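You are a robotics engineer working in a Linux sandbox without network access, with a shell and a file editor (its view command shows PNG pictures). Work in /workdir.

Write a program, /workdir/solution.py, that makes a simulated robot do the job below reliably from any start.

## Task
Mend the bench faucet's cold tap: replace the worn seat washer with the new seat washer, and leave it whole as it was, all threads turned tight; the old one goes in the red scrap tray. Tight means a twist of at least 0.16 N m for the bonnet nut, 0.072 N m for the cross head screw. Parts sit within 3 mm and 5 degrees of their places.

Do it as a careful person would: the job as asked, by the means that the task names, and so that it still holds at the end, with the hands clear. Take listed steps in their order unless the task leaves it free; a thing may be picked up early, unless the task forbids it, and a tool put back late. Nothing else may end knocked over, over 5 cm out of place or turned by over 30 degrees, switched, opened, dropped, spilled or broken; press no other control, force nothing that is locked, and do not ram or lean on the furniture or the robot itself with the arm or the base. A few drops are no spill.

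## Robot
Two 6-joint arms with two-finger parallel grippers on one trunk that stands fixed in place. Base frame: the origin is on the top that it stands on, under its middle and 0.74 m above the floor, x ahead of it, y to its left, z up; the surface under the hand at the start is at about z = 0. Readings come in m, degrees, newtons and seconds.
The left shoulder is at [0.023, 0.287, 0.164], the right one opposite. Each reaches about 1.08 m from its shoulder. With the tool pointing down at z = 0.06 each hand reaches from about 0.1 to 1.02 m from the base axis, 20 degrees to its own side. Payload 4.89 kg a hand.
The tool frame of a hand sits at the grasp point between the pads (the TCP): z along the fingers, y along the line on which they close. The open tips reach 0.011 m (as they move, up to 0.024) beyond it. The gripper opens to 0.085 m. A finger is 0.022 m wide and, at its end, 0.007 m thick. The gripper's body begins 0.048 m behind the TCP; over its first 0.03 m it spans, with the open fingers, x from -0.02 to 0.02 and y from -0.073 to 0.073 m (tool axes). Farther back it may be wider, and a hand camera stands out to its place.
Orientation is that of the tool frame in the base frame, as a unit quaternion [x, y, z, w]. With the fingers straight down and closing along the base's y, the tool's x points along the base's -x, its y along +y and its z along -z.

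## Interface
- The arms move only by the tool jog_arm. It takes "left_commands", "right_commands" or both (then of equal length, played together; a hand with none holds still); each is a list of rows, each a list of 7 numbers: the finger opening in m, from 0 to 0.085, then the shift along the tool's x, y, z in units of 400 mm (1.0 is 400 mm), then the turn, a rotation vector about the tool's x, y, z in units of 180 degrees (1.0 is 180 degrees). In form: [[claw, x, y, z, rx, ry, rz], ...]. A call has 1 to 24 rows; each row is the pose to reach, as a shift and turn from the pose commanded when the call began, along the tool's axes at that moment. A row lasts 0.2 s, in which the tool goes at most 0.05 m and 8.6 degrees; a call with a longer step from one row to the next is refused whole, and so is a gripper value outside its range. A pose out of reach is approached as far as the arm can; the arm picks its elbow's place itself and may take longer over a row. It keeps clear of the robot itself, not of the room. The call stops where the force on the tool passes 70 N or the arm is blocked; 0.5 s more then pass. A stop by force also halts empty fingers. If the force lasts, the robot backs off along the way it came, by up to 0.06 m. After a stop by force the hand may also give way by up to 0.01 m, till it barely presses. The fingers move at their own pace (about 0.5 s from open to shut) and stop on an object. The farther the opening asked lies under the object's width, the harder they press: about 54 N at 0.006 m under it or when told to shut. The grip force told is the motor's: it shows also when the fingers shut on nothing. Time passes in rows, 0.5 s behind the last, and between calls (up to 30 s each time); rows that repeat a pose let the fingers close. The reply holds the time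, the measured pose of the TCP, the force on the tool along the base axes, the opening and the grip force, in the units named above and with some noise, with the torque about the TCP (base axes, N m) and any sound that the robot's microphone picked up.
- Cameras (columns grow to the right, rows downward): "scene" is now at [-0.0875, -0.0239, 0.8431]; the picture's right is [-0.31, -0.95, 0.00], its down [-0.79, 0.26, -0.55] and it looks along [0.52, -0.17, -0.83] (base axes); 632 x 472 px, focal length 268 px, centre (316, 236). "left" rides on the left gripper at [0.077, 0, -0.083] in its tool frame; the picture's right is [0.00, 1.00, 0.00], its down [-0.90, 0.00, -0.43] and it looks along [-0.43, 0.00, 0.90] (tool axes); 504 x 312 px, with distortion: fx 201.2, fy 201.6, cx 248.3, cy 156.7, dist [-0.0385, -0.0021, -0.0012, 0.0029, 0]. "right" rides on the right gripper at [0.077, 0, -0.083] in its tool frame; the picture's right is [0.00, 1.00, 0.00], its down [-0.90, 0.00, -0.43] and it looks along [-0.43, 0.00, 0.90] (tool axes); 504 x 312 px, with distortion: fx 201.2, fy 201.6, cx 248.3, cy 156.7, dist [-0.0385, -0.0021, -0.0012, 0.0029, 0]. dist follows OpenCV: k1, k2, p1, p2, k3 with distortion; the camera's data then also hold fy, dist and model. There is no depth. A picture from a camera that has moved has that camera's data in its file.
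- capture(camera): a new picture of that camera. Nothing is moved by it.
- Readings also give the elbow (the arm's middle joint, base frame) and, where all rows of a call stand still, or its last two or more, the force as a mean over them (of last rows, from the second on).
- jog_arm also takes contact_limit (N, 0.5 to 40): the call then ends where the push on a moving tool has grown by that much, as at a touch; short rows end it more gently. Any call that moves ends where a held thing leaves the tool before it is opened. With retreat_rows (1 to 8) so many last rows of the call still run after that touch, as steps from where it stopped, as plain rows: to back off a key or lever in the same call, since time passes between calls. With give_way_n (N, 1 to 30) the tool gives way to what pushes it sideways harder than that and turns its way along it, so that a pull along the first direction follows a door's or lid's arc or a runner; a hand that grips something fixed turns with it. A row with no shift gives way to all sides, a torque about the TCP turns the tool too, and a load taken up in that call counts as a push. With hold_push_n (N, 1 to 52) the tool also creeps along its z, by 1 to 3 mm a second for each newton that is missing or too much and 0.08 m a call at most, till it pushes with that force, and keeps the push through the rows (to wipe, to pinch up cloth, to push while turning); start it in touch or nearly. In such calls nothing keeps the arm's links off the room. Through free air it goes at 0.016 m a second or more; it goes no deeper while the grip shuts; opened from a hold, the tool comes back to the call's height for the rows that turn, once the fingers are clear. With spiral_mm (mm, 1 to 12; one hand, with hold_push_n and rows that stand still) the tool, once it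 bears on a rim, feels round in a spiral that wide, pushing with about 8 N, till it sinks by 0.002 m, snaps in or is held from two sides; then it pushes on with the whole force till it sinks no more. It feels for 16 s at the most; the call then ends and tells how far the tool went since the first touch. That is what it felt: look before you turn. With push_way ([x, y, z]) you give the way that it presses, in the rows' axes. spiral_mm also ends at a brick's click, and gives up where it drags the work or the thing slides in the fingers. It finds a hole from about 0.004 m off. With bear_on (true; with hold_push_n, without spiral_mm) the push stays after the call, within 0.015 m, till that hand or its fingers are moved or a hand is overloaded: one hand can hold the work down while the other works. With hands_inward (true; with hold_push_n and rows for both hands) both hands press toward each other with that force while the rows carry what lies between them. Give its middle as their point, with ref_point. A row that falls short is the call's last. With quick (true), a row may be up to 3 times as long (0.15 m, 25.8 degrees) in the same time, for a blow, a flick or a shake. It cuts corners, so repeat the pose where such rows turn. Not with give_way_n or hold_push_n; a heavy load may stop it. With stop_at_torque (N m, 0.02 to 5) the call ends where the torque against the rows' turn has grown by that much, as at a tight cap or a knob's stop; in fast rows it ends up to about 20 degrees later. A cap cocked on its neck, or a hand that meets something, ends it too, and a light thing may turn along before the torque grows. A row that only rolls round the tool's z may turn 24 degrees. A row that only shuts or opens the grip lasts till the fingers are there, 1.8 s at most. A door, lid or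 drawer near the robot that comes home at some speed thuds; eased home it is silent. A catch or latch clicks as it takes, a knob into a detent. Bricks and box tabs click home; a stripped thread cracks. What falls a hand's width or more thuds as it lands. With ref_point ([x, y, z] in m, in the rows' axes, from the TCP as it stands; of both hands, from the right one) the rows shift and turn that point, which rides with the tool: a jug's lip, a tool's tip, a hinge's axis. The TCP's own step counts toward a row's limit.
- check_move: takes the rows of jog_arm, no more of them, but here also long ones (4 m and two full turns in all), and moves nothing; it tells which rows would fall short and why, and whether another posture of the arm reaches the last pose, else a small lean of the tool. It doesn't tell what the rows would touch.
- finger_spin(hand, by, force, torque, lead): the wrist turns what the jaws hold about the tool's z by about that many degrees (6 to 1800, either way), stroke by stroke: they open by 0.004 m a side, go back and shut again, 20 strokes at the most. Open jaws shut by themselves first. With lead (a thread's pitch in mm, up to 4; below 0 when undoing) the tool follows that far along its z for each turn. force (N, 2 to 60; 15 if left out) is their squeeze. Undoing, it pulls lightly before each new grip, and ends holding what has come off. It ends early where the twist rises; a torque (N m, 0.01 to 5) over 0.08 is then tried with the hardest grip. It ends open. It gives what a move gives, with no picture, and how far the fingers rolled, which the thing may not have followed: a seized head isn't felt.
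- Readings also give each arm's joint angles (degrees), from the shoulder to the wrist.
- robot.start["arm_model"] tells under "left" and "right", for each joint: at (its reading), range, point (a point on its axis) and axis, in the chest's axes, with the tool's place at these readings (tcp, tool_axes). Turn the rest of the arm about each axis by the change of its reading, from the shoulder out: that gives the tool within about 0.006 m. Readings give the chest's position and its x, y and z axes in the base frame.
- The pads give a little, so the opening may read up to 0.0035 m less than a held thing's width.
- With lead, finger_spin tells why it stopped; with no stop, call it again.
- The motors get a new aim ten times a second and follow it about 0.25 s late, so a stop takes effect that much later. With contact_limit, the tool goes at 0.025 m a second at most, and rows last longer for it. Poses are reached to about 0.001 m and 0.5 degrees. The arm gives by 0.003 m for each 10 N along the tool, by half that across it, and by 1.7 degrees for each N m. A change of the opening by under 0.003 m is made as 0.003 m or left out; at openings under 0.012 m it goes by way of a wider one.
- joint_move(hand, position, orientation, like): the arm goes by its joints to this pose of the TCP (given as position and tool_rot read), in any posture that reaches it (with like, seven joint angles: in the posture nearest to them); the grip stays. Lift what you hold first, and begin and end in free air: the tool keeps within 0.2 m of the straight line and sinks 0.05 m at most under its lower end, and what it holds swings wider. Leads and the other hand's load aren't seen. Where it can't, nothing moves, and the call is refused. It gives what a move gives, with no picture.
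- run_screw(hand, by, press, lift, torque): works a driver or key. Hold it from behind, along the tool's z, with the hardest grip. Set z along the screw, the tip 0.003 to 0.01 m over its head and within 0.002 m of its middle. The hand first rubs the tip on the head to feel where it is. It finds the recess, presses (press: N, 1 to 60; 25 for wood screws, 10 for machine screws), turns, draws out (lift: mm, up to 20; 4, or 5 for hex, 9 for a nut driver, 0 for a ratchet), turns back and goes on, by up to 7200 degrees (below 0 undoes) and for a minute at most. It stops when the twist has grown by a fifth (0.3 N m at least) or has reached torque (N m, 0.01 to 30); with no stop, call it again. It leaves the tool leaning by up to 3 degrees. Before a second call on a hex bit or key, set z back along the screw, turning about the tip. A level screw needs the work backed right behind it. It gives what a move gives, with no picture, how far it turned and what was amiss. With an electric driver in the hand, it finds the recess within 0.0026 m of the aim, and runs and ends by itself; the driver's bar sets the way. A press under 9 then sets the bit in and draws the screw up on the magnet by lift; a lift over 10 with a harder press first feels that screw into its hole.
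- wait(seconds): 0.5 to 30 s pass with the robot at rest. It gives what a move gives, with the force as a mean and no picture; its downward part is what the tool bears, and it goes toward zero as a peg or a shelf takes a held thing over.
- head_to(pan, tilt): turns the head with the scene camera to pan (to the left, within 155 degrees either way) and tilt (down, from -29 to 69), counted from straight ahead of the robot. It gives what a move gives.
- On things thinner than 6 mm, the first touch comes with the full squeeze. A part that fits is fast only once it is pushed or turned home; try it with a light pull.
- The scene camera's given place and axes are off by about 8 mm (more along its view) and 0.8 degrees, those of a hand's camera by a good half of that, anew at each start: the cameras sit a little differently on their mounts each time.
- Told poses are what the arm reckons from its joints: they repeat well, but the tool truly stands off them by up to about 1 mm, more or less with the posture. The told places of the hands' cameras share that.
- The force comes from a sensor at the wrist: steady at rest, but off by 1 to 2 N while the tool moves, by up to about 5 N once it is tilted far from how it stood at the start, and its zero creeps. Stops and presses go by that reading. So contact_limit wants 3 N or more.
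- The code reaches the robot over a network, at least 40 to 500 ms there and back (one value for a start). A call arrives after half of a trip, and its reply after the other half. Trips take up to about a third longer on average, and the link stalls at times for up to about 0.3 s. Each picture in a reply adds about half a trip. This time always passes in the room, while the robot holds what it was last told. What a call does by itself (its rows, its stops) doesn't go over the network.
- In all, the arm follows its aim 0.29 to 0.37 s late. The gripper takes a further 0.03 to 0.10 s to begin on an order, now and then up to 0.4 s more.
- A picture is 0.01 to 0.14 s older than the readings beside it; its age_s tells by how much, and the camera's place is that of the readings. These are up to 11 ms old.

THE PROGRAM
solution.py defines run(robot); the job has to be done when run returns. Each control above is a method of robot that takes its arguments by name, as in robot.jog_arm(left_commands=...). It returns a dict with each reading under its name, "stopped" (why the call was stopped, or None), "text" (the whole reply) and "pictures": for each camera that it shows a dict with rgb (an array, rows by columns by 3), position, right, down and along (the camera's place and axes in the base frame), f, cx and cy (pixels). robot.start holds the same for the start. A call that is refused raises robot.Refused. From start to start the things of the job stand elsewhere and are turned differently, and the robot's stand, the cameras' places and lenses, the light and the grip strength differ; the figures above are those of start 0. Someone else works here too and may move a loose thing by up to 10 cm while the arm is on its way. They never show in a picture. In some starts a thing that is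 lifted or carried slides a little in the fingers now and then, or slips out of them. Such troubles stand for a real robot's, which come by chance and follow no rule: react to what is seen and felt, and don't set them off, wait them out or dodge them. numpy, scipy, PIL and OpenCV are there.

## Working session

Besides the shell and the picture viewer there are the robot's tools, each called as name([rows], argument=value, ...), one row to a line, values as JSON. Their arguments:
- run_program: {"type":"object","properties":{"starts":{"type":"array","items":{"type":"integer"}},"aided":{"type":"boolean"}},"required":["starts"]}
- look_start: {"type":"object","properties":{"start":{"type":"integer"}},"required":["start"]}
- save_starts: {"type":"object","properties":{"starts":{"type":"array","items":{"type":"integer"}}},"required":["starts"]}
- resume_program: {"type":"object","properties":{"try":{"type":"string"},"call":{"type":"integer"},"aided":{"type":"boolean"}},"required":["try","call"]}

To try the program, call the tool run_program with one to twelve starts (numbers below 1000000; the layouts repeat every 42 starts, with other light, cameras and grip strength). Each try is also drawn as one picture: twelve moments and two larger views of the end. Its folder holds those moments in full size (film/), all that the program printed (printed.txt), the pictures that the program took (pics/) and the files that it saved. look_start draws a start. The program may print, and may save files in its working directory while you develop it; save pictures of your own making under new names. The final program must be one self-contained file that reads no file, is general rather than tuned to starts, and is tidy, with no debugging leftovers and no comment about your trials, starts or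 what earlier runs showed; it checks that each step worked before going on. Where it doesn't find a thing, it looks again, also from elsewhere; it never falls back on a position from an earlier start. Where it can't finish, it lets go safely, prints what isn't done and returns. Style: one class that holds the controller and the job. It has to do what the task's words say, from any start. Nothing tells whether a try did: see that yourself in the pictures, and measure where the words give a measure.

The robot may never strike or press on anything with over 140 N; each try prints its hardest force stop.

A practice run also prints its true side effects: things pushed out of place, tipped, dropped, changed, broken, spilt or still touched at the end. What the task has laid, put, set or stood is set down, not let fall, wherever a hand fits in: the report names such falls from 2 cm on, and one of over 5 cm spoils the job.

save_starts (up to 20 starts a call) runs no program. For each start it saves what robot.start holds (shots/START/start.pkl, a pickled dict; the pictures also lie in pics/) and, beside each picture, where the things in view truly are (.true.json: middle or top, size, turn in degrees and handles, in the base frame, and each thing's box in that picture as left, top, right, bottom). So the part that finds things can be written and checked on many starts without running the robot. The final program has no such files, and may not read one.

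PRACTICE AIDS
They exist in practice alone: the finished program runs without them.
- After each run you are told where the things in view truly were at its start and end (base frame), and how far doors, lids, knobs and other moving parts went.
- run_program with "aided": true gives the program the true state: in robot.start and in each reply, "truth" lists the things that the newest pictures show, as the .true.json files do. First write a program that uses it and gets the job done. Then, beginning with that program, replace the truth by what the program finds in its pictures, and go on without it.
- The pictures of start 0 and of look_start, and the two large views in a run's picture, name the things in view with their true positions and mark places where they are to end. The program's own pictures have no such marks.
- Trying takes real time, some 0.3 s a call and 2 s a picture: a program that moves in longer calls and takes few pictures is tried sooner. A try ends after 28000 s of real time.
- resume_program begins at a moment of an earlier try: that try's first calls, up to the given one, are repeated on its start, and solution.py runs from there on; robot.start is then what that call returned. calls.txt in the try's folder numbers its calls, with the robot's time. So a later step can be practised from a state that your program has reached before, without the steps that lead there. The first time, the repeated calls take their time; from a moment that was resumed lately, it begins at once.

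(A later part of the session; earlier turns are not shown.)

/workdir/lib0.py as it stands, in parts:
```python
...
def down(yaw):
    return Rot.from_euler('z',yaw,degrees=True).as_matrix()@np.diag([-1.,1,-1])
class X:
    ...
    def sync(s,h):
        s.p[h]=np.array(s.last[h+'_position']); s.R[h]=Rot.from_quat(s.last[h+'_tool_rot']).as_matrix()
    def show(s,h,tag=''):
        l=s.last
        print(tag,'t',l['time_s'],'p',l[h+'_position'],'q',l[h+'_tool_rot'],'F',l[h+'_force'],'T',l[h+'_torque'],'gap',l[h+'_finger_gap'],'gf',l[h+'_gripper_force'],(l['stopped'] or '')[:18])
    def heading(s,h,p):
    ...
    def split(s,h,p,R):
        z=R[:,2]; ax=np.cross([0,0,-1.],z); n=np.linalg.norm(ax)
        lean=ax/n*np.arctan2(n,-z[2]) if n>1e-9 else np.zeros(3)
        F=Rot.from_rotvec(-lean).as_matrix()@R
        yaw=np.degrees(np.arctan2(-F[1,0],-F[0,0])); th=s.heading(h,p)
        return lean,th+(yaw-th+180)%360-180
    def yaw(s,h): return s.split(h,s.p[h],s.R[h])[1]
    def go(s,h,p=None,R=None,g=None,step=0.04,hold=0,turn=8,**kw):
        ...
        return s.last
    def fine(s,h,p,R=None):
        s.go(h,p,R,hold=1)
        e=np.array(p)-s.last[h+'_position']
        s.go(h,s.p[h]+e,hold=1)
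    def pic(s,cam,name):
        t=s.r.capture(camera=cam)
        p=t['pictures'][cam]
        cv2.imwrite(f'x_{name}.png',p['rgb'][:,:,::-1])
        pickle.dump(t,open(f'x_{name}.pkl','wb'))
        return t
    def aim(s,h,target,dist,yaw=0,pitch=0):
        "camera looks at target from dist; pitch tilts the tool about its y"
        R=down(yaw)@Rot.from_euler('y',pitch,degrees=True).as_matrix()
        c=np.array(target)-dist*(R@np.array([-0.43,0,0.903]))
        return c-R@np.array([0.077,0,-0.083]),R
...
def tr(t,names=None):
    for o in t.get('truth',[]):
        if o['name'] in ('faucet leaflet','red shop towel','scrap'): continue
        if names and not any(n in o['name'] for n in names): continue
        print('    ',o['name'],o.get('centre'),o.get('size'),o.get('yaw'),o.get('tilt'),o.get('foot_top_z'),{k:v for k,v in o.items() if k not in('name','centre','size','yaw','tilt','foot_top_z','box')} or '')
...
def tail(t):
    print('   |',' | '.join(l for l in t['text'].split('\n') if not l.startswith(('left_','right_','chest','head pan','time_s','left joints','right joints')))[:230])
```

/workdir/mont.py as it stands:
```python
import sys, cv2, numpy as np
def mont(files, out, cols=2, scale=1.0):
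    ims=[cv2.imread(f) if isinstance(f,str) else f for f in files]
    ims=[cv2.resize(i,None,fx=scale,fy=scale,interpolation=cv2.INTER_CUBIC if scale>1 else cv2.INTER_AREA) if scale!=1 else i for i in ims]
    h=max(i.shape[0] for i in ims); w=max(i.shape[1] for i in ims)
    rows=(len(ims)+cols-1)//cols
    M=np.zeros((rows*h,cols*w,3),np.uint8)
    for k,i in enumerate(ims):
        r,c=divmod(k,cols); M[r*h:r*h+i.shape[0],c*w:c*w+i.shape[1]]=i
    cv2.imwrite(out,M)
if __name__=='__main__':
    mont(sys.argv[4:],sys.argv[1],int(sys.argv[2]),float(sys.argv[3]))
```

```bash
cd /workdir; cat runs/013*/printed.txt | cut -c1-330|head -24; rm v/m.png; python3 -c "
import cv2
from mont import mont
f=[f'runs/012_start4/x_{i}.png' for i in ('w1','w2','w3')]+[f'runs/013_start4/x_{i}.png' for i in ('w4','w6','w7')]
mont([cv2.imread(i)[::-1,::-1][90:210,192:312].copy() for i in f],'v/m.png',3,3.5)
"
```

```text
{'stopped': None, 'text': 'every row is in reach', 'every row is in reach': '', 'truth': [{'name': 'bench faucet', 'centre': [0.301, 0.018, 0.077], 'size': [0.25, 0.188, 0.155], 'yaw': -114.0, 'tilt': 0, 'foot_top_z': [0.0, 0.155]}, {'name': 'fluted cold handle', 'centre': [0.442, 0.219, 0.024], 'size': [0.04, 0.04, 0.048], 'yaw
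0.28 every row is in reach
0.26 every row is in reach
0.24 left hand would fall short: row 2 (row 2: the arm would meet the robot's body; short by 0.008 m and 0.0 degrees; no clear posture reaches the last pose from here; it does with the tool turned by [-15.0, 0.0, 0.0] degrees about the base axes)
0.22 left hand would fall short: row 2 (row 2: the arm would meet the robot's body; short by 0.028 m and 0.0 degrees; no clear posture reaches the last pose from here; it does with the tool turned by [-11.0, 11.0, 0.0] degrees about the base axes)
0.2 left hand would fall short: row 1, 2 (row 1: the arm would meet the robot's body; short by 0.032 m and 0.0 degrees; no clear posture reaches the last pose from here; it does with the tool turned by [-11.0, 11.0, 0.0] degrees about the base axes)
[-15.9, -9.3, 0.0, 78.6, 69.3, 89.8, -15.8]
[0.188, 0.442] right hand would fall short: row 1, 2 (row 1: the arm would meet the robot's body; short by 0.019 m and 0.0 degrees; no clear posture reaches the last pose from here)
[0.25, 0.448] right hand would fall short: row 1, 2 (row 1: joint 3 at its end (1 is at the shoulder); short by 0.018 m and 0.0 degrees; another posture of the arm reaches the last pose)
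[0.25, 0.47] right hand would fall short: row 1, 2 (row 1: joint 3 at its end (1 is at the shoulder); short by 0.042 m and 0.0 degrees; no clear posture reaches the last pose from here; it does with the tool turned by [21.0, 21.0, 0.0] degrees about the base axes)
[0.3, 0.47] right hand would fall short: row 1, 2 (row 1: joint 3 at its end (1 is at the shoulder); short by 0.054 m and 0.0 degrees; another posture of the arm reaches the last pose)
[0.16, 0.33] right hand would fall short: row 1, 2 (row 1: the arm would meet the other arm; short by 0.103 m and 0.0 degrees; no clear posture reaches the last pose from here)
[0.16, 0.25] right hand would fall short: row 1, 2 (row 1: the arm would meet the other arm; short by 0.047 m and 0.0 degrees; no clear posture reaches the last pose from here)
 t 702.3 p [0.2395, 0.3876, 0.2394] q [-0.706, 0.708, -0.002, 0.0] F [0.4, -0.4, 0.0] T [0.04, 0.03, -0.01] gap 0.0305 gf 0.1 stop None
[68.2, 50.5, 0.0, 32.5, 82.9, 90.3, -21.6]
     new seat washer [0.242, 0.387, 0.015] [0.014, 0.014, 0.011] 81.0 0 [0.009, 0.02] 
     worn seat washer [0.48, 0.11, 0.006] [0.014, 0.014, 0.011] -180.0 0 [0.0, 0.011] 
grip t 707.8 p [0.2402, 0.3874, 0.0382] q [-0.706, 0.708, -0.002, 0.001] F [-0.3, 0.2, 0.3] T [-0.04, -0.04, 0.03] gap 0.0127 gf 13.4 stop None
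 t 709.3 p [0.2402, 0.3872, 0.0599] q [-0.706, 0.708, -0.002, 0.001] F [0.0, -0.2, -0.5] T [0.03, -0.02, -0.03] gap 0.0127 gf 13.5 stop None
     new seat washer [0.307, -0.041, 0.105] [0.014, 0.014, 0.011] 58.0 1 [0.099, 0.111] 
     worn seat washer [0.48, 0.11, 0.006] [0.014, 0.014, 0.011] -180.0 0 [0.0, 0.011] 
down t 718.5 p [0.3072, -0.0392, 0.12] q [-0.544, 0.839, 0.001, -0.002] F [0.1, 0.8, -0.5] T [0.01, 0.01, 0.0] gap 0.0127 gf 12.9 stop stopped in row 11 (right hand): the force on the tool changed by as much as was asked; the commanded pose now lies on the row's line, as far along as the tool got
   | right joints allow a turn about the tool's z of: [200.0, -140.0] | stopped in row 11 (right hand): the force on the tool changed by as much as was asked; the commanded pose now lies on the row's line, as far along as the tool got
     new seat washer [0.307, -0.04, 0.097] [0.014, 0.014, 0.011] 58.0 1 [0.091, 0.102] 
```

View /workdir/v/m.png

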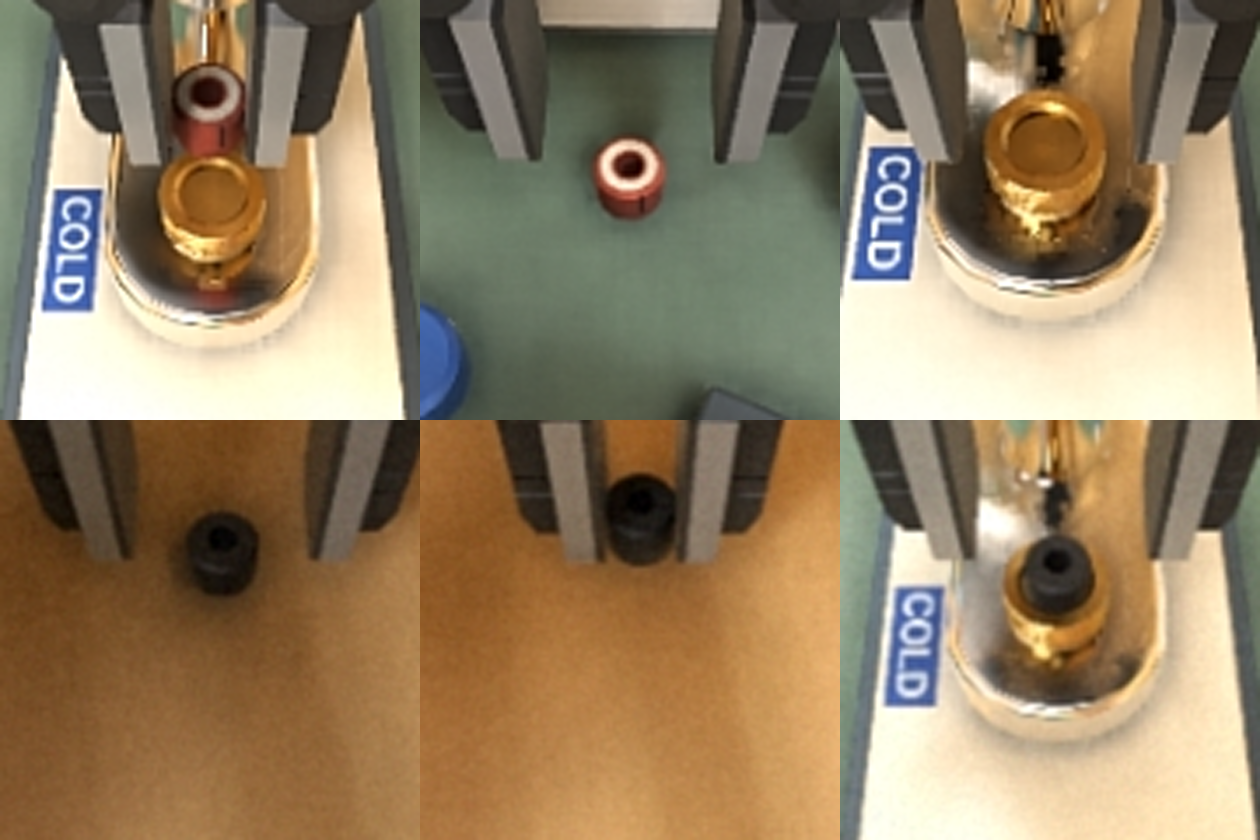

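```bash
cd /workdir; python3 - <<'EOF'
s=open('lib0.py').read()
s=s.replace("""'gap',l[h+'_finger_gap'],'gf',l[h+'_gripper_force'],'stop',l['stopped'])""","""'gap',l[h+'_finger_gap'],'gf',l[h+'_gripper_force'],(l['stopped'] or '')[:18])""")
s=s.replace("""'time_s'))))""","""'time_s','left joints','right joints')))[:230])""")
s=s.replace("""    def pic(s""","""    def fine(s,h,p,R=None):
        s.go(h,p,R,hold=1)
        e=np.array(p)-s.last[h+'_position']
        s.go(h,s.p[h]+e,hold=1)
    def pic(s""")
open('lib0.py','w').write(s)
EOF
cat lib0.py > solution.py; cat >> solution.py <<'EOF'
def run(robot):
    x=X(robot); h='left'
    H=np.array([0.3073,-0.0402,0.0]); Z=np.array([0,0,1.])
    x.go('right',H+0.26*Z,g=0.085)
    p,R=x.aim('right',H+0.125*Z,0.19,90,-50)
    x.go('right',[p[0],p[1]-0.05,0.3],R); x.go('right',p,R)
    P=np.array([0.4418,-0.042,0])
    x.go(h,P+0.25*Z,down(0),0.03); x.go(h,P+0.0525*Z,hold=1); x.go(h,g=0,hold=4); x.show(h,'grip')
    x.go(h,P+0.23*Z); x.go(h,H+0.23*Z,down(66))
    for off in ([0,0],[0.001,0],[0.002,0],[0,0.002],[0.003,0]):
        Q=H+[*off,0]
        x.fine(h,Q+0.157*Z); x.show(h,f'over {off}'); 
        x.go(h,Q+0.142*Z,step=0.002,contact_limit=5); x.show(h,'down'); t=x.pic('right','r0'); tr(t,['cart','new'])
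        x.go(h,Q+0.16*Z,step=0.005)
    x.fine(h,H+0.157*Z); x.go(h,H+0.142*Z,step=0.002,contact_limit=5); x.show(h,'down')
    for k in range(7):
        x.go(h,x.p[h]-0.002*Z,hold=1); x.show(h,'push'); tail(x.last)
    t=x.pic('right','r1'); tr(t,['cart','new'])
    x.sync(h); x.go(h,x.p[h]+0.013*Z,hold=1); x.show(h,'relax'); x.go(h,g=0.03,hold=3); x.go(h,H+0.2*Z); t=x.pic('right','r2'); tr(t,['cart','new','faucet'])
EOF
```

```text
(no output)
```

resume_program(try="013_start4", call=248, aided=true)

```text
start 4: the program crashed; ended at 781 s after 42 calls; force stops 0; side effects: bf cartridge is still touched; picture: runs/014_start4/film.png
truly, at the start (base frame, m): bench faucet middle [0.301, 0.018, 0.077], turned -114.0 degrees; new seat washer middle [0.24, 0.387, 0.015], turned 81.0 degrees; fluted cold handle middle [0.308, -0.04, 0.116], turned -114.0 degrees; blue button cap middle [0.308, -0.04, 0.144], turned -114.0 degrees; scrap top [0.31, -0.283, 0.004], turned -103.0 degrees; faucet leaflet middle [0.616, 0.075, 0.133], turned -90.0 degrees; short cross screwdriver middle [0.376, 0.357, 0.086], turned -80.0 degrees; red scrap tray middle [0.31, -0.283, 0.011], turned -103.0 degrees
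truly, at the end (base frame, m): bench faucet middle [0.301, 0.018, 0.077], turned -114.0 degrees; fluted cold handle middle [0.442, 0.219, 0.024], turned -179.0 degrees; blue button cap middle [0.441, 0.149, 0.007], turned -114.0 degrees; cold stem cartridge middle [0.307, -0.04, 0.114], turned -112.0 degrees; bonnet nut middle [0.48, 0.051, 0.013], turned -90.0 degrees; worn seat washer middle [0.48, 0.11, 0.006], turned -180.0 degrees; scrap top [0.31, -0.283, 0.004], turned -103.0 degrees; red scrap tray middle [0.31, -0.283, 0.011], turned -103.0 degrees; faucet leaflet middle [0.616, 0.075, 0.133], turned -90.0 degrees; short cross screwdriver middle [0.377, 0.356, 0.086], turned -80.0 degrees; faucet parts board middle [0.313, 0.366, 0.03], turned -80.0 degrees; red shop towel middle [0.323, -0.524, 0.018], its own corners [[0.279, -0.515, 0.001], [0.243, -0.582, 0.015], [0.361, -0.673, 0.003], [0.341, -0.397, 0.001]], 33% lying open
seat washer [0.307, -0.04, 0.096] [0.014, 0.014, 0.011] 58.0 0 [0.09, 0.101] 
     cold stem cartridge [0.31, -0.041, 0.121] [0.021, 0.021, 0.041] -112.0 2 [0.1, 0.142] 
down t 774.1 p [0.3074, -0.0397, 0.1464] q [-0.545, 0.838, 0.001, -0.001] F [0.3, 0.2, 0.3] T [0.01, 0.02, 0.0] gap 0.0089 gf 38.8 stopped in row 8 (
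push t 775.2 p [0.3074, -0.0401, 0.1462] q [-0.545, 0.838, 0.002, 0.0] F [-0.1, 2.8, 4.5] T [0.15, -0.01, 0.01] gap 0.0089 gf 38.6 
   | 
push t 776.2 p [0.3076, -0.04, 0.146] q [-0.545, 0.838, 0.001, 0.0] F [-1.5, 2.5, 9.4] T [0.1, -0.02, 0.01] gap 0.0089 gf 38.6 
   | 
push t 777.3 p [0.3078, -0.04, 0.1459] q [-0.545, 0.838, 0.001, -0.001] F [-1.7, 3.1, 14.2] T [0.12, 0.11, 0.01] gap 0.0089 gf 38.7 
   | 
push t 778.4 p [0.3079, -0.04, 0.1459] q [-0.545, 0.838, 0.001, -0.001] F [-2.6, 3.3, 16.5] T [0.18, 0.11, 0.01] gap 0.0089 gf 38.5 
   | 
push t 779.5 p [0.3076, -0.0386, 0.1451] q [-0.545, 0.838, 0.002, 0.0] F [-3.5, 12.1, 23.0] T [0.17, 0.12, -0.03] gap 0.0089 gf 38.9 
   | heard: snap
Traceback (most recent call last):
  File "solution.py", line 90, in run
    x.go(h,x.p[h]-0.002*Z,hold=1); x.show(h,'push'); tail(x.last)
    ~~~~^^^^^^^^^^^^^^^^^^^^^^^^^
  File "solution.py", line 46, in go
    elif np.linalg.norm(s.p[h]-s.last[h+'_position'])>0.01: raise RuntimeError('off '+s.last['text'])
                                                            ^^^^^^^^^^^^^^^^^^^^^^^^^^^^^^^^^^^^^^^^^
RuntimeError: off time_s: 780.5
left_position: [0.3076, -0.0386, 0.1451]
left_tool_rot: [-0.545, 0.838, 0.002, 0.001]
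left_force: [-4.3, 13.1, 27.6]
left_torque: [0.18, 0.15, -0.02]
left_finger_gap: 0.0089
left_gripper_force: 39.3
left_joint angles: [46.8, 8.9, 0.0, 111.2, 119.8, 90.1, 112.9]
left_elbow: [0.1, 0.367, 0.5841]
right_position: [0.3072, -0.1106, 0.1782]
right_tool_rot: [0.643, -0.641, -0.297, -0.297]
right_force: [1.6, -1.4, 0.4]
right_torque: [0.12, 0.12, 0.15]
right_finger_gap: 0.0852
right_gripper_force: 0.1
right_joint angles: [-2.2, -26.9, 0.0, 148.2, 118.7, 40.4, -93.5]
right_elbow: [-0.1319, -0.4061, 0.543]
left joints allow a turn about the tool's z of: [280.0, -60.0]
chest position: [-0.0002, -0.0001, 0.1639]
chest axes: [[1.0, 0.0, 0.0003], [0.0, 1.0, -0.0001], [-0.0003, 0.0001, 1.0]]
head pan, tilt: [-5.3, 63.2]
```

```bash
cd /workdir; cat runs/014*/printed.txt | cut -c1-200|grep -v '^   | *$' | head -34
```

```text
grip t 739.5 p [0.4424, -0.0426, 0.0522] q [-0.001, 1.0, 0.0, 0.0] F [0.6, -0.2, -0.5] T [0.01, 0.1, 0.01] gap 0.0089 gf 38.6 
over [0, 0] t 745.9 p [0.3073, -0.0407, 0.1569] q [-0.545, 0.838, 0.001, -0.001] F [0.6, -0.4, -0.8] T [0.06, 0.09, 0.0] gap 0.0089 gf 38.4 
down t 747.6 p [0.3081, -0.0404, 0.151] q [-0.545, 0.838, 0.001, -0.001] F [0.9, -0.1, -1.1] T [0.01, 0.13, 0.0] gap 0.0089 gf 38.7 stopped in row 6 (
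     new seat washer [0.307, -0.04, 0.095] [0.014, 0.014, 0.011] 57.0 0 [0.09, 0.101] 
     cold stem cartridge [0.308, -0.041, 0.12] [0.021, 0.021, 0.041] -113.0 2 [0.099, 0.14] 
over [0.001, 0] t 751.0 p [0.3083, -0.0395, 0.1573] q [-0.545, 0.838, 0.001, -0.001] F [0.6, 0.0, -0.8] T [-0.03, 0.07, 0.0] gap 0.0089 gf 39.6 
down t 753.2 p [0.3077, -0.0399, 0.1467] q [-0.545, 0.838, 0.001, -0.001] F [-0.3, 0.5, 1.0] T [0.05, 0.02, 0.01] gap 0.0089 gf 38.7 stopped in row 8 (
     cold stem cartridge [0.307, -0.041, 0.115] [0.021, 0.021, 0.041] -112.0 2 [0.094, 0.136] 
over [0.002, 0] t 756.8 p [0.3096, -0.0397, 0.1568] q [-0.545, 0.838, 0.001, -0.001] F [0.2, -0.2, -0.5] T [0.0, 0.03, 0.01] gap 0.0089 gf 38.9 
down t 758.5 p [0.3091, -0.0404, 0.1514] q [-0.545, 0.838, 0.001, -0.001] F [0.1, -0.3, 0.0] T [0.05, 0.11, 0.0] gap 0.0091 gf 39.2 stopped in row 6 (
     new seat washer [0.308, -0.04, 0.095] [0.014, 0.014, 0.011] 58.0 0 [0.09, 0.101] 
     cold stem cartridge [0.309, -0.041, 0.12] [0.021, 0.021, 0.041] -113.0 3 [0.099, 0.141] 
over [0, 0.002] t 761.9 p [0.3073, -0.038, 0.1564] q [-0.545, 0.838, 0.001, -0.001] F [1.0, -0.1, -0.3] T [0.0, 0.16, 0.0] gap 0.0089 gf 39.0 
down t 763.5 p [0.3071, -0.038, 0.1523] q [-0.545, 0.838, 0.001, -0.001] F [0.4, -0.2, -1.1] T [0.01, 0.06, -0.01] gap 0.0089 gf 38.7 stopped in row 5 (
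     new seat washer [0.307, -0.04, 0.096] [0.014, 0.014, 0.011] 58.0 0 [0.09, 0.101] 
     cold stem cartridge [0.307, -0.039, 0.121] [0.021, 0.021, 0.041] -112.0 1 [0.1, 0.142] 
over [0.003, 0] t 766.9 p [0.3103, -0.0398, 0.1564] q [-0.545, 0.838, 0.001, -0.001] F [0.2, 0.1, -0.7] T [0.0, 0.03, -0.01] gap 0.0089 gf 38.9 
down t 768.5 p [0.31, -0.0403, 0.1526] q [-0.545, 0.838, 0.001, -0.001] F [0.1, -0.1, -0.7] T [0.0, 0.03, 0.0] gap 0.0089 gf 38.5 stopped in row 5 (
     new seat washer [0.307, -0.04, 0.096] [0.014, 0.014, 0.011] 58.0 0 [0.09, 0.101] 
     cold stem cartridge [0.31, -0.041, 0.121] [0.021, 0.021, 0.041] -112.0 2 [0.1, 0.142] 
down t 774.1 p [0.3074, -0.0397, 0.1464] q [-0.545, 0.838, 0.001, -0.001] F [0.3, 0.2, 0.3] T [0.01, 0.02, 0.0] gap 0.0089 gf 38.8 stopped in row 8 (
push t 775.2 p [0.3074, -0.0401, 0.1462] q [-0.545, 0.838, 0.002, 0.0] F [-0.1, 2.8, 4.5] T [0.15, -0.01, 0.01] gap 0.0089 gf 38.6 
push t 776.2 p [0.3076, -0.04, 0.146] q [-0.545, 0.838, 0.001, 0.0] F [-1.5, 2.5, 9.4] T [0.1, -0.02, 0.01] gap 0.0089 gf 38.6 
push t 777.3 p [0.3078, -0.04, 0.1459] q [-0.545, 0.838, 0.001, -0.001] F [-1.7, 3.1, 14.2] T [0.12, 0.11, 0.01] gap 0.0089 gf 38.7 
push t 778.4 p [0.3079, -0.04, 0.1459] q [-0.545, 0.838, 0.001, -0.001] F [-2.6, 3.3, 16.5] T [0.18, 0.11, 0.01] gap 0.0089 gf 38.5 
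push t 779.5 p [0.3076, -0.0386, 0.1451] q [-0.545, 0.838, 0.002, 0.0] F [-3.5, 12.1, 23.0] T [0.17, 0.12, -0.03] gap 0.0089 gf 38.9 
   | heard: snap
Traceback (most recent call last):
  File "solution.py", line 90, in run
    x.go(h,x.p[h]-0.002*Z,hold=1); x.show(h,'push'); tail(x.last)
```

```bash
cd /workdir; sed -i 's/>0.01: raise/>0.02: raise/' lib0.py; cat lib0.py > solution.py; cat >> solution.py <<'EOF'
def run(robot):
    x=X(robot); h='left'; x.g[h]=0
    H=np.array([0.3073,-0.0402,0.0]); Z=np.array([0,0,1.])
    x.go(h,x.p[h]+0.009*Z,hold=1); x.show(h,'relax'); x.go(h,g=0.03,hold=3); x.sync(h); x.go(h,H+0.2*Z); t=x.pic('right','r2'); tr(t,['cart','new','faucet'])
    def err(): return np.round((x.last[h+'_position']-x.p[h])*1000,1)
    for d in ([0.05,0,0],[-0.05,0,0],[0,0.05,0],[0,-0.05,0],[0,0,0.03],[0,0,-0.03],[0.001,0,0],[-0.001,0,0],[0,0.001,0],[0,-0.001,0],[0,0.0004,0],[0,0.0004,0]):
        x.go(h,x.p[h]+d); e=[err()]
        for k in range(2):
            x.last=robot.wait(seconds=0.5); e.append(err())
        print(d,*e)
    P=np.array([0.480,0.0515,0])
    x.go(h,P+0.2*Z,down(0),0.045); x.go(h,P+0.0327*Z,hold=1); x.go(h,g=0,hold=4); x.show(h,'grip')
    x.go(h,P+0.2*Z); x.go(h,H+0.2*Z,down(106)); x.fine(h,H+0.17*Z); t=x.pic('right','r3'); tr(t,['nut'])
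    x.go(h,H+0.118*Z,step=0.004,contact_limit=5); x.show(h,'down'); t=x.pic('right','r4'); tr(t,['nut'])
    # screw on by a continuous roll
    x.go(h,x.p[h]-0.0015*Z,hold=1); x.show(h)
    for k in range(8):
        x.go(h,x.p[h]-0.0015/12*Z,down(x.yaw(h)-30),hold=2); x.show(h,'turn'); tail(x.last)
    t=x.pic('right','r5'); tr(t,['nut'])
EOF
```

```text
(no output)
```

resume_program(try="014_start4", call=289, aided=true)

```text
start 4: the program ran to its end; ended at 854 s after 60 calls; force stops 0; side effects: bf bonnet is still touched; picture: runs/015_start4/film.png
truly, at the start (base frame, m): bench faucet middle [0.301, 0.018, 0.077], turned -114.0 degrees; new seat washer middle [0.24, 0.387, 0.015], turned 81.0 degrees; fluted cold handle middle [0.308, -0.04, 0.116], turned -114.0 degrees; blue button cap middle [0.308, -0.04, 0.144], turned -114.0 degrees; scrap top [0.31, -0.283, 0.004], turned -103.0 degrees; faucet leaflet middle [0.616, 0.075, 0.133], turned -90.0 degrees; short cross screwdriver middle [0.376, 0.357, 0.086], turned -80.0 degrees; red scrap tray middle [0.31, -0.283, 0.011], turned -103.0 degrees
truly, at the end (base frame, m): bench faucet middle [0.301, 0.018, 0.077], turned -114.0 degrees; new seat washer middle [0.307, -0.04, 0.096], turned 58.0 degrees; fluted cold handle middle [0.442, 0.219, 0.024], turned -179.0 degrees; blue button cap middle [0.441, 0.149, 0.007], turned -114.0 degrees; cold stem cartridge middle [0.307, -0.04, 0.114], turned -112.0 degrees; bonnet nut middle [0.308, -0.041, 0.119], turned 136.0 degrees; worn seat washer middle [0.48, 0.11, 0.006], turned -180.0 degrees; scrap top [0.31, -0.283, 0.004], turned -103.0 degrees; red scrap tray middle [0.31, -0.283, 0.011], turned -103.0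 degrees; faucet leaflet middle [0.616, 0.075, 0.133], turned -90.0 degrees; short cross screwdriver middle [0.377, 0.356, 0.086], turned -80.0 degrees; faucet parts board middle [0.313, 0.366, 0.03], turned -80.0 degrees; red shop towel middle [0.323, -0.524, 0.018], its own corners [[0.279, -0.515, 0.001], [0.243, -0.582, 0.015], [0.361, -0.673, 0.003], [0.341, -0.397, 0.001]], 33% lying open
] [-0.5 -1.7  0.2] [-0.5 -1.8  0.2]
[-0.05, 0, 0] [-0.1 -1.4  0. ] [-0.2 -1.4 -0.1] [-0.2 -1.4 -0.1]
[0, 0.05, 0] [-0.9 -1.7  0. ] [-1.1 -2.  -0.1] [-1.  -2.  -0.1]
[0, -0.05, 0] [-1.  -1.9 -0.4] [-0.7 -1.7 -0.3] [-0.7 -1.7 -0.3]
[0, 0, 0.03] [-0.5 -1.6  0.4] [-0.5 -1.5  0. ] [-0.5 -1.5  0. ]
[0, 0, -0.03] [-0.7 -1.6  0.1] [-0.7 -1.7  0.5] [-0.7 -1.7  0.5]
[0.001, 0, 0] [-0.6 -1.6  0.1] [-0.6 -1.7  0.1] [-0.6 -1.7  0.1]
[-0.001, 0, 0] [-0.6 -1.7  0.2] [-0.5 -1.7  0.2] [-0.5 -1.7  0.2]
[0, 0.001, 0] [-0.5 -1.7  0.2] [-0.5 -1.7  0.1] [-0.6 -1.7  0.1]
[0, -0.001, 0] [-0.7 -1.8  0. ] [-0.7 -1.8  0. ] [-0.6 -1.8  0. ]
[0, 0.0004, 0] [-0.6 -2.2  0. ] [-0.7 -2.2  0. ] [-0.6 -2.2  0. ]
[0, 0.0004, 0] [-0.7 -1.6  0.1] [-0.8 -1.6  0. ] [-0.8 -1.6  0. ]
grip t 827.5 p [0.4798, 0.0495, 0.0328] q [-0.001, 1.0, -0.001, 0.0] F [0.6, -0.5, -0.7] T [0.03, 0.09, 0.0] gap 0.0281 gf 38.8 
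     bonnet nut [0.307, -0.042, 0.151] [0.028, 0.032, 0.026] 16.0 1 [0.137, 0.164] 
down t 837.5 p [0.307, -0.0406, 0.1408] q [0.798, -0.603, 0.0, -0.001] F [1.2, 0.6, 0.2] T [0.09, 0.12, 0.01] gap 0.0281 gf 38.8 stopped in row 10 
     bonnet nut [0.307, -0.042, 0.121] [0.028, 0.032, 0.026] 16.0 0 [0.108, 0.135] 
 t 838.7 p [0.307, -0.0406, 0.1407] q [0.798, -0.603, 0.0, -0.001] F [0.2, 3.1, 2.3] T [0.18, 0.0, 0.01] gap 0.0281 gf 38.7 
turn t 840.6 p [0.3068, -0.0405, 0.1406] q [-0.615, 0.789, 0.0, 0.001] F [0.0, 3.9, 2.7] T [0.26, 0.1, 0.01] gap 0.0281 gf 38.9 
   | 
turn t 842.5 p [0.3069, -0.0405, 0.1405] q [-0.392, 0.92, 0.0, 0.001] F [0.8, 3.8, 2.5] T [0.17, 0.08, 0.03] gap 0.0281 gf 38.6 
   | 
turn t 844.3 p [0.3073, -0.0405, 0.1403] q [-0.139, 0.99, 0.001, 0.0] F [0.5, 3.1, 1.8] T [0.2, 0.06, 0.02] gap 0.0281 gf 38.8 
   | 
turn t 846.2 p [0.3074, -0.0407, 0.1388] q [0.124, 0.992, -0.001, -0.001] F [0.4, 2.5, -0.5] T [0.17, 0.07, 0.02] gap 0.0281 gf 38.7 
   | 
turn t 848.1 p [0.3073, -0.0408, 0.1389] q [0.375, 0.927, -0.001, 0.001] F [0.6, -0.6, -1.6] T [0.07, 0.08, 0.01] gap 0.0281 gf 38.6 
   | 
turn t 850.0 p [0.3073, -0.0408, 0.1391] q [0.6, 0.8, -0.001, 0.0] F [0.6, -0.7, -1.5] T [0.08, 0.09, 0.0] gap 0.0281 gf 38.8 
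   | 
turn t 851.8 p [0.3074, -0.0409, 0.1384] q [0.787, 0.616, -0.001, 0.002] F [0.7, -0.7, -1.1] T [0.1, 0.09, 0.0] gap 0.0281 gf 38.6 
   | 
turn t 853.7 p [0.3072, -0.0407, 0.1383] q [0.92, 0.392, 0.002, 0.002] F [0.6, 0.4, -1.7] T [0.09, 0.12, 0.03] gap 0.0281 gf 39.0 
   | 
     bonnet nut [0.308, -0.041, 0.119] [0.028, 0.032, 0.026] 136.0 1 [0.105, 0.132]
```

```bash
cd /workdir; cat runs/015*/printed.txt | cut -c1-200|grep -v '^   | *$' | head -24
```

```text
relax t 780.5 p [0.3076, -0.0386, 0.1451] q [-0.545, 0.838, 0.002, 0.0] F [0.4, 7.4, 0.6] T [0.03, -0.02, -0.01] gap 0.0089 gf 38.7 
     bench faucet [0.301, 0.018, 0.077] [0.25, 0.188, 0.155] -114.0 0 [0.0, 0.155] 
     new seat washer [0.307, -0.04, 0.096] [0.014, 0.014, 0.011] 58.0 0 [0.09, 0.101] 
     cold stem cartridge [0.307, -0.04, 0.114] [0.021, 0.021, 0.041] -112.0 0 [0.093, 0.134] 
[0.05, 0, 0] [-0.4 -1.7  0.1] [-0.5 -1.7  0.2] [-0.5 -1.8  0.2]
[-0.05, 0, 0] [-0.1 -1.4  0. ] [-0.2 -1.4 -0.1] [-0.2 -1.4 -0.1]
[0, 0.05, 0] [-0.9 -1.7  0. ] [-1.1 -2.  -0.1] [-1.  -2.  -0.1]
[0, -0.05, 0] [-1.  -1.9 -0.4] [-0.7 -1.7 -0.3] [-0.7 -1.7 -0.3]
[0, 0, 0.03] [-0.5 -1.6  0.4] [-0.5 -1.5  0. ] [-0.5 -1.5  0. ]
[0, 0, -0.03] [-0.7 -1.6  0.1] [-0.7 -1.7  0.5] [-0.7 -1.7  0.5]
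[0.001, 0, 0] [-0.6 -1.6  0.1] [-0.6 -1.7  0.1] [-0.6 -1.7  0.1]
[-0.001, 0, 0] [-0.6 -1.7  0.2] [-0.5 -1.7  0.2] [-0.5 -1.7  0.2]
[0, 0.001, 0] [-0.5 -1.7  0.2] [-0.5 -1.7  0.1] [-0.6 -1.7  0.1]
[0, -0.001, 0] [-0.7 -1.8  0. ] [-0.7 -1.8  0. ] [-0.6 -1.8  0. ]
[0, 0.0004, 0] [-0.6 -2.2  0. ] [-0.7 -2.2  0. ] [-0.6 -2.2  0. ]
[0, 0.0004, 0] [-0.7 -1.6  0.1] [-0.8 -1.6  0. ] [-0.8 -1.6  0. ]
grip t 827.5 p [0.4798, 0.0495, 0.0328] q [-0.001, 1.0, -0.001, 0.0] F [0.6, -0.5, -0.7] T [0.03, 0.09, 0.0] gap 0.0281 gf 38.8 
     bonnet nut [0.307, -0.042, 0.151] [0.028, 0.032, 0.026] 16.0 1 [0.137, 0.164] 
down t 837.5 p [0.307, -0.0406, 0.1408] q [0.798, -0.603, 0.0, -0.001] F [1.2, 0.6, 0.2] T [0.09, 0.12, 0.01] gap 0.0281 gf 38.8 stopped in row 10 
     bonnet nut [0.307, -0.042, 0.121] [0.028, 0.032, 0.026] 16.0 0 [0.108, 0.135] 
 t 838.7 p [0.307, -0.0406, 0.1407] q [0.798, -0.603, 0.0, -0.001] F [0.2, 3.1, 2.3] T [0.18, 0.0, 0.01] gap 0.0281 gf 38.7 
turn t 840.6 p [0.3068, -0.0405, 0.1406] q [-0.615, 0.789, 0.0, 0.001] F [0.0, 3.9, 2.7] T [0.26, 0.1, 0.01] gap 0.0281 gf 38.9 
turn t 842.5 p [0.3069, -0.0405, 0.1405] q [-0.392, 0.92, 0.0, 0.001] F [0.8, 3.8, 2.5] T [0.17, 0.08, 0.03] gap 0.0281 gf 38.6 
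turn t 844.3 p [0.3073, -0.0405, 0.1403] q [-0.139, 0.99, 0.001, 0.0] F [0.5, 3.1, 1.8] T [0.2, 0.06, 0.02] gap 0.0281 gf 38.8 
```

```bash
cd /workdir; python3 - <<'EOF'
s=open('lib0.py').read()
a=s.index("    def fine(s"); b=s.index("    def pic(s")
s=s[:a]+'''    def fine(s,h,p,R=None):
        R=s.R[h] if R is None else R
        s.sync(h); s.go(h,p,R)
        for k in range(3):
            s.sync(h)
            if np.linalg.norm(s.p[h]-p)<0.00035: break
            s.go(h,p,R)
    def roll(s,h,deg,dz=0,rate=22,hold=0,g=None,**kw):
        "deg>0 is clockwise from above"
        if g is not None: s.g[h]=g
        n=max(1,int(np.ceil(abs(deg)/rate)))
        rows=[[s.g[h],0,0,dz*k/n/0.4,0,0,deg*k/n/180] for k in range(1,n+1)]
        rows+=[rows[-1]]*hold
        s.last=s.r.jog_arm(**{h+'_commands':[[float(v) for v in r] for r in rows]},**kw)
        if s.last['stopped'] or kw: s.sync(h)
        else:
            s.p[h]=s.p[h]+s.R[h][:,2]*dz; s.R[h]=s.R[h]@Rot.from_euler('z',deg,degrees=True).as_matrix()
    def brief(s,h,tag=''):
        l=s.last; R=Rot.from_quat(l[h+'_tool_rot']).as_matrix()
        print(tag,'t',l['time_s'],l[h+'_position'],'yaw %.1f'%s.split(h,l[h+'_position'],R)[1],'F',l[h+'_force'],'T',l[h+'_torque'],l[h+'_finger_gap'],(l['stopped'] or '')[:18],l.get('heard',''))
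'''+s[b:]
open('lib0.py','w').write(s)
EOF
cat lib0.py > solution.py; cat >> solution.py <<'EOF'
def run(robot):
    x=X(robot); h='left'; x.g[h]=0
    H=np.array([0.3073,-0.0402,0.0]); Z=np.array([0,0,1.])
    x.go(h,x.p[h]+0.01*Z); x.fine(h,H+0.15*Z,down(106)); x.brief(h)
    x.go(h,H+0.118*Z,step=0.004,contact_limit=5); x.brief(h,'down'); t=x.pic('right','r4'); tr(t,['nut'])
    x.roll(h,0,0.0015,hold=2); x.brief(h)
    for k in range(4):
        x.roll(h,60,0.0015/6,hold=2); x.brief(h,'turn')
    t=x.pic('right','r5'); tr(t,['nut'])
    for j in range(6):
        z=x.last[h+'_position'][2]
        x.roll(h,0,0,g=0.040,hold=2); x.roll(h,-240); x.fine(h,H+(z-0.0005)*Z,down(106)); x.roll(h,0,0,g=0,hold=3); x.brief(h,'grip')
        for k in range(4 if j<2 else 16):
            x.roll(h,60 if j<2 else 15,0.0015/6/(1 if j<2 else 4),hold=2); x.brief(h,'turn')
            if x.last[h+'_torque'][2]>0.3 or x.last[h+'_torque'][2]<-0.3: break
        t=x.pic('right','r5'); tr(t,['nut','faucet','cart'])
        if abs(x.last[h+'_torque'][2])>0.3: break
EOF
tail -1 runs/015*/calls.txt
```

```text
349 853.8 s capture
```

resume_program(try="015_start4", call=337, aided=true)

```text
start 4: the program ran to its end; ended at 930 s after 73 calls; force stops 0; side effects: bf bonnet is still touched; picture: runs/016_start4/film.png
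truly, at the start (base frame, m): bench faucet middle [0.301, 0.018, 0.077], turned -114.0 degrees; new seat washer middle [0.24, 0.387, 0.015], turned 81.0 degrees; fluted cold handle middle [0.308, -0.04, 0.116], turned -114.0 degrees; blue button cap middle [0.308, -0.04, 0.144], turned -114.0 degrees; scrap top [0.31, -0.283, 0.004], turned -103.0 degrees; faucet leaflet middle [0.616, 0.075, 0.133], turned -90.0 degrees; short cross screwdriver middle [0.376, 0.357, 0.086], turned -80.0 degrees; red scrap tray middle [0.31, -0.283, 0.011], turned -103.0 degrees
truly, at the end (base frame, m): bench faucet middle [0.301, 0.018, 0.077], turned -114.0 degrees; fluted cold handle middle [0.442, 0.219, 0.024], turned -179.0 degrees; blue button cap middle [0.441, 0.149, 0.007], turned -114.0 degrees; cold stem cartridge middle [0.307, -0.04, 0.114], turned -112.0 degrees; bonnet nut middle [0.307, -0.04, 0.099], turned 16.0 degrees; worn seat washer middle [0.48, 0.11, 0.006], turned -180.0 degrees; scrap top [0.31, -0.283, 0.004], turned -103.0 degrees; red scrap tray middle [0.31, -0.283, 0.011], turned -103.0 degrees; faucet leaflet middle [0.616, 0.075, 0.133], turned -90.0 degrees; short cross screwdriver middle [0.377, 0.356, 0.086], turned -80.0 degrees; faucet parts board middle [0.313, 0.366, 0.03], turned -80.0 degrees; red shop towel middle [0.323, -0.524, 0.018], its own corners [[0.279, -0.515, 0.001], [0.243, -0.582, 0.015], [0.361, -0.673, 0.003], [0.341, -0.397, 0.001]], 33% lying open
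yaw 0.8 F [-2.9, 5.4, 3.5] T [0.08, 0.35, 0.06] 0.0281  
turn t 902.1 [0.3062, -0.0391, 0.1193] yaw -14.0 F [-3.3, 2.9, 2.7] T [0.37, 0.12, 0.0] 0.0281  
turn t 903.4 [0.3062, -0.0387, 0.1194] yaw -29.2 F [-3.2, 7.5, 3.3] T [0.31, 0.03, 0.03] 0.0281  
turn t 904.7 [0.3064, -0.0385, 0.1193] yaw -44.0 F [-2.9, 8.1, 3.5] T [0.27, 0.04, 0.03] 0.0281  
turn t 905.9 [0.3066, -0.0383, 0.1193] yaw -58.9 F [0.4, 7.1, 2.9] T [0.34, 0.02, 0.04] 0.0281  
turn t 907.2 [0.307, -0.0381, 0.1191] yaw -74.2 F [0.9, 7.2, 2.7] T [0.29, 0.1, 0.03] 0.0281  
turn t 908.5 [0.3073, -0.038, 0.119] yaw -89.0 F [0.1, 7.0, 2.9] T [0.27, -0.01, 0.03] 0.0281  
turn t 909.8 [0.3073, -0.0383, 0.1192] yaw -103.9 F [0.7, 6.6, 3.0] T [0.26, 0.03, 0.03] 0.0281  
turn t 911.0 [0.3076, -0.0384, 0.1191] yaw -118.9 F [3.1, 6.0, 1.9] T [0.26, -0.2, 0.01] 0.0281  
turn t 912.3 [0.3078, -0.0386, 0.119] yaw -133.8 F [1.2, 8.5, 3.3] T [-0.29, -0.35, 0.05] 0.0281  
     bench faucet [0.301, 0.018, 0.077] [0.25, 0.188, 0.155] -114.0 0 [0.0, 0.155] 
     cold stem cartridge [0.307, -0.04, 0.114] [0.021, 0.021, 0.041] -112.0 0 [0.093, 0.134] 
     bonnet nut [0.307, -0.04, 0.1] [0.028, 0.032, 0.026] 136.0 0 [0.087, 0.113] 
     faucet parts board [0.313, 0.366, 0.03] [0.24, 0.3, 0.059] -80.0 0 [0.0, 0.059] 
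grip t 919.7 [0.3076, -0.0405, 0.1192] yaw 105.7 F [0.4, -0.9, -0.9] T [0.09, 0.04, 0.0] 0.0281  
turn t 921.0 [0.3073, -0.0405, 0.1192] yaw 90.6 F [-0.7, -0.5, -0.5] T [0.02, 0.07, 0.01] 0.0281  
turn t 922.3 [0.3069, -0.0405, 0.1193] yaw 75.8 F [-0.5, -0.1, -0.6] T [0.03, 0.1, 0.0] 0.0281  
turn t 923.6 [0.3066, -0.0404, 0.1192] yaw 60.8 F [-3.1, 0.0, 0.0] T [0.06, 0.1, 0.05] 0.0281  
turn t 924.8 [0.3063, -0.0403, 0.1189] yaw 45.8 F [-4.5, 0.1, 0.3] T [0.13, -0.01, 0.04] 0.0281  
turn t 926.1 [0.3061, -0.04, 0.1188] yaw 30.7 F [-4.1, 0.7, 0.0] T [0.07, 0.02, 0.04] 0.0281  
turn t 927.4 [0.3058, -0.0395, 0.1188] yaw 15.5 F [-7.1, 1.9, 2.4] T [0.07, 0.05, 0.06] 0.0281  
turn t 928.6 [0.3058, -0.0392, 0.1188] yaw 1.1 F [-7.4, 6.0, 3.5] T [0.03, 0.02, 0.19] 0.0281  
turn t 929.9 [0.3061, -0.0388, 0.1187] yaw -13.7 F [-7.4, 4.3, 3.7] T [0.3, -0.01, 0.32] 0.0281  
     bench faucet [0.301, 0.018, 0.077] [0.25, 0.188, 0.155] -114.0 0 [0.0, 0.155] 
     cold stem cartridge [0.307, -0.04, 0.114] [0.021, 0.021, 0.041] -112.0 0 [0.093, 0.134] 
     bonnet nut [0.307, -0.04, 0.099] [0.028, 0.032, 0.026] 16.0 0 [0.086, 0.113] 
     faucet parts board [0.313, 0.366, 0.03] [0.24, 0.3, 0.059] -80.0 0 [0.0, 0.059]
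```

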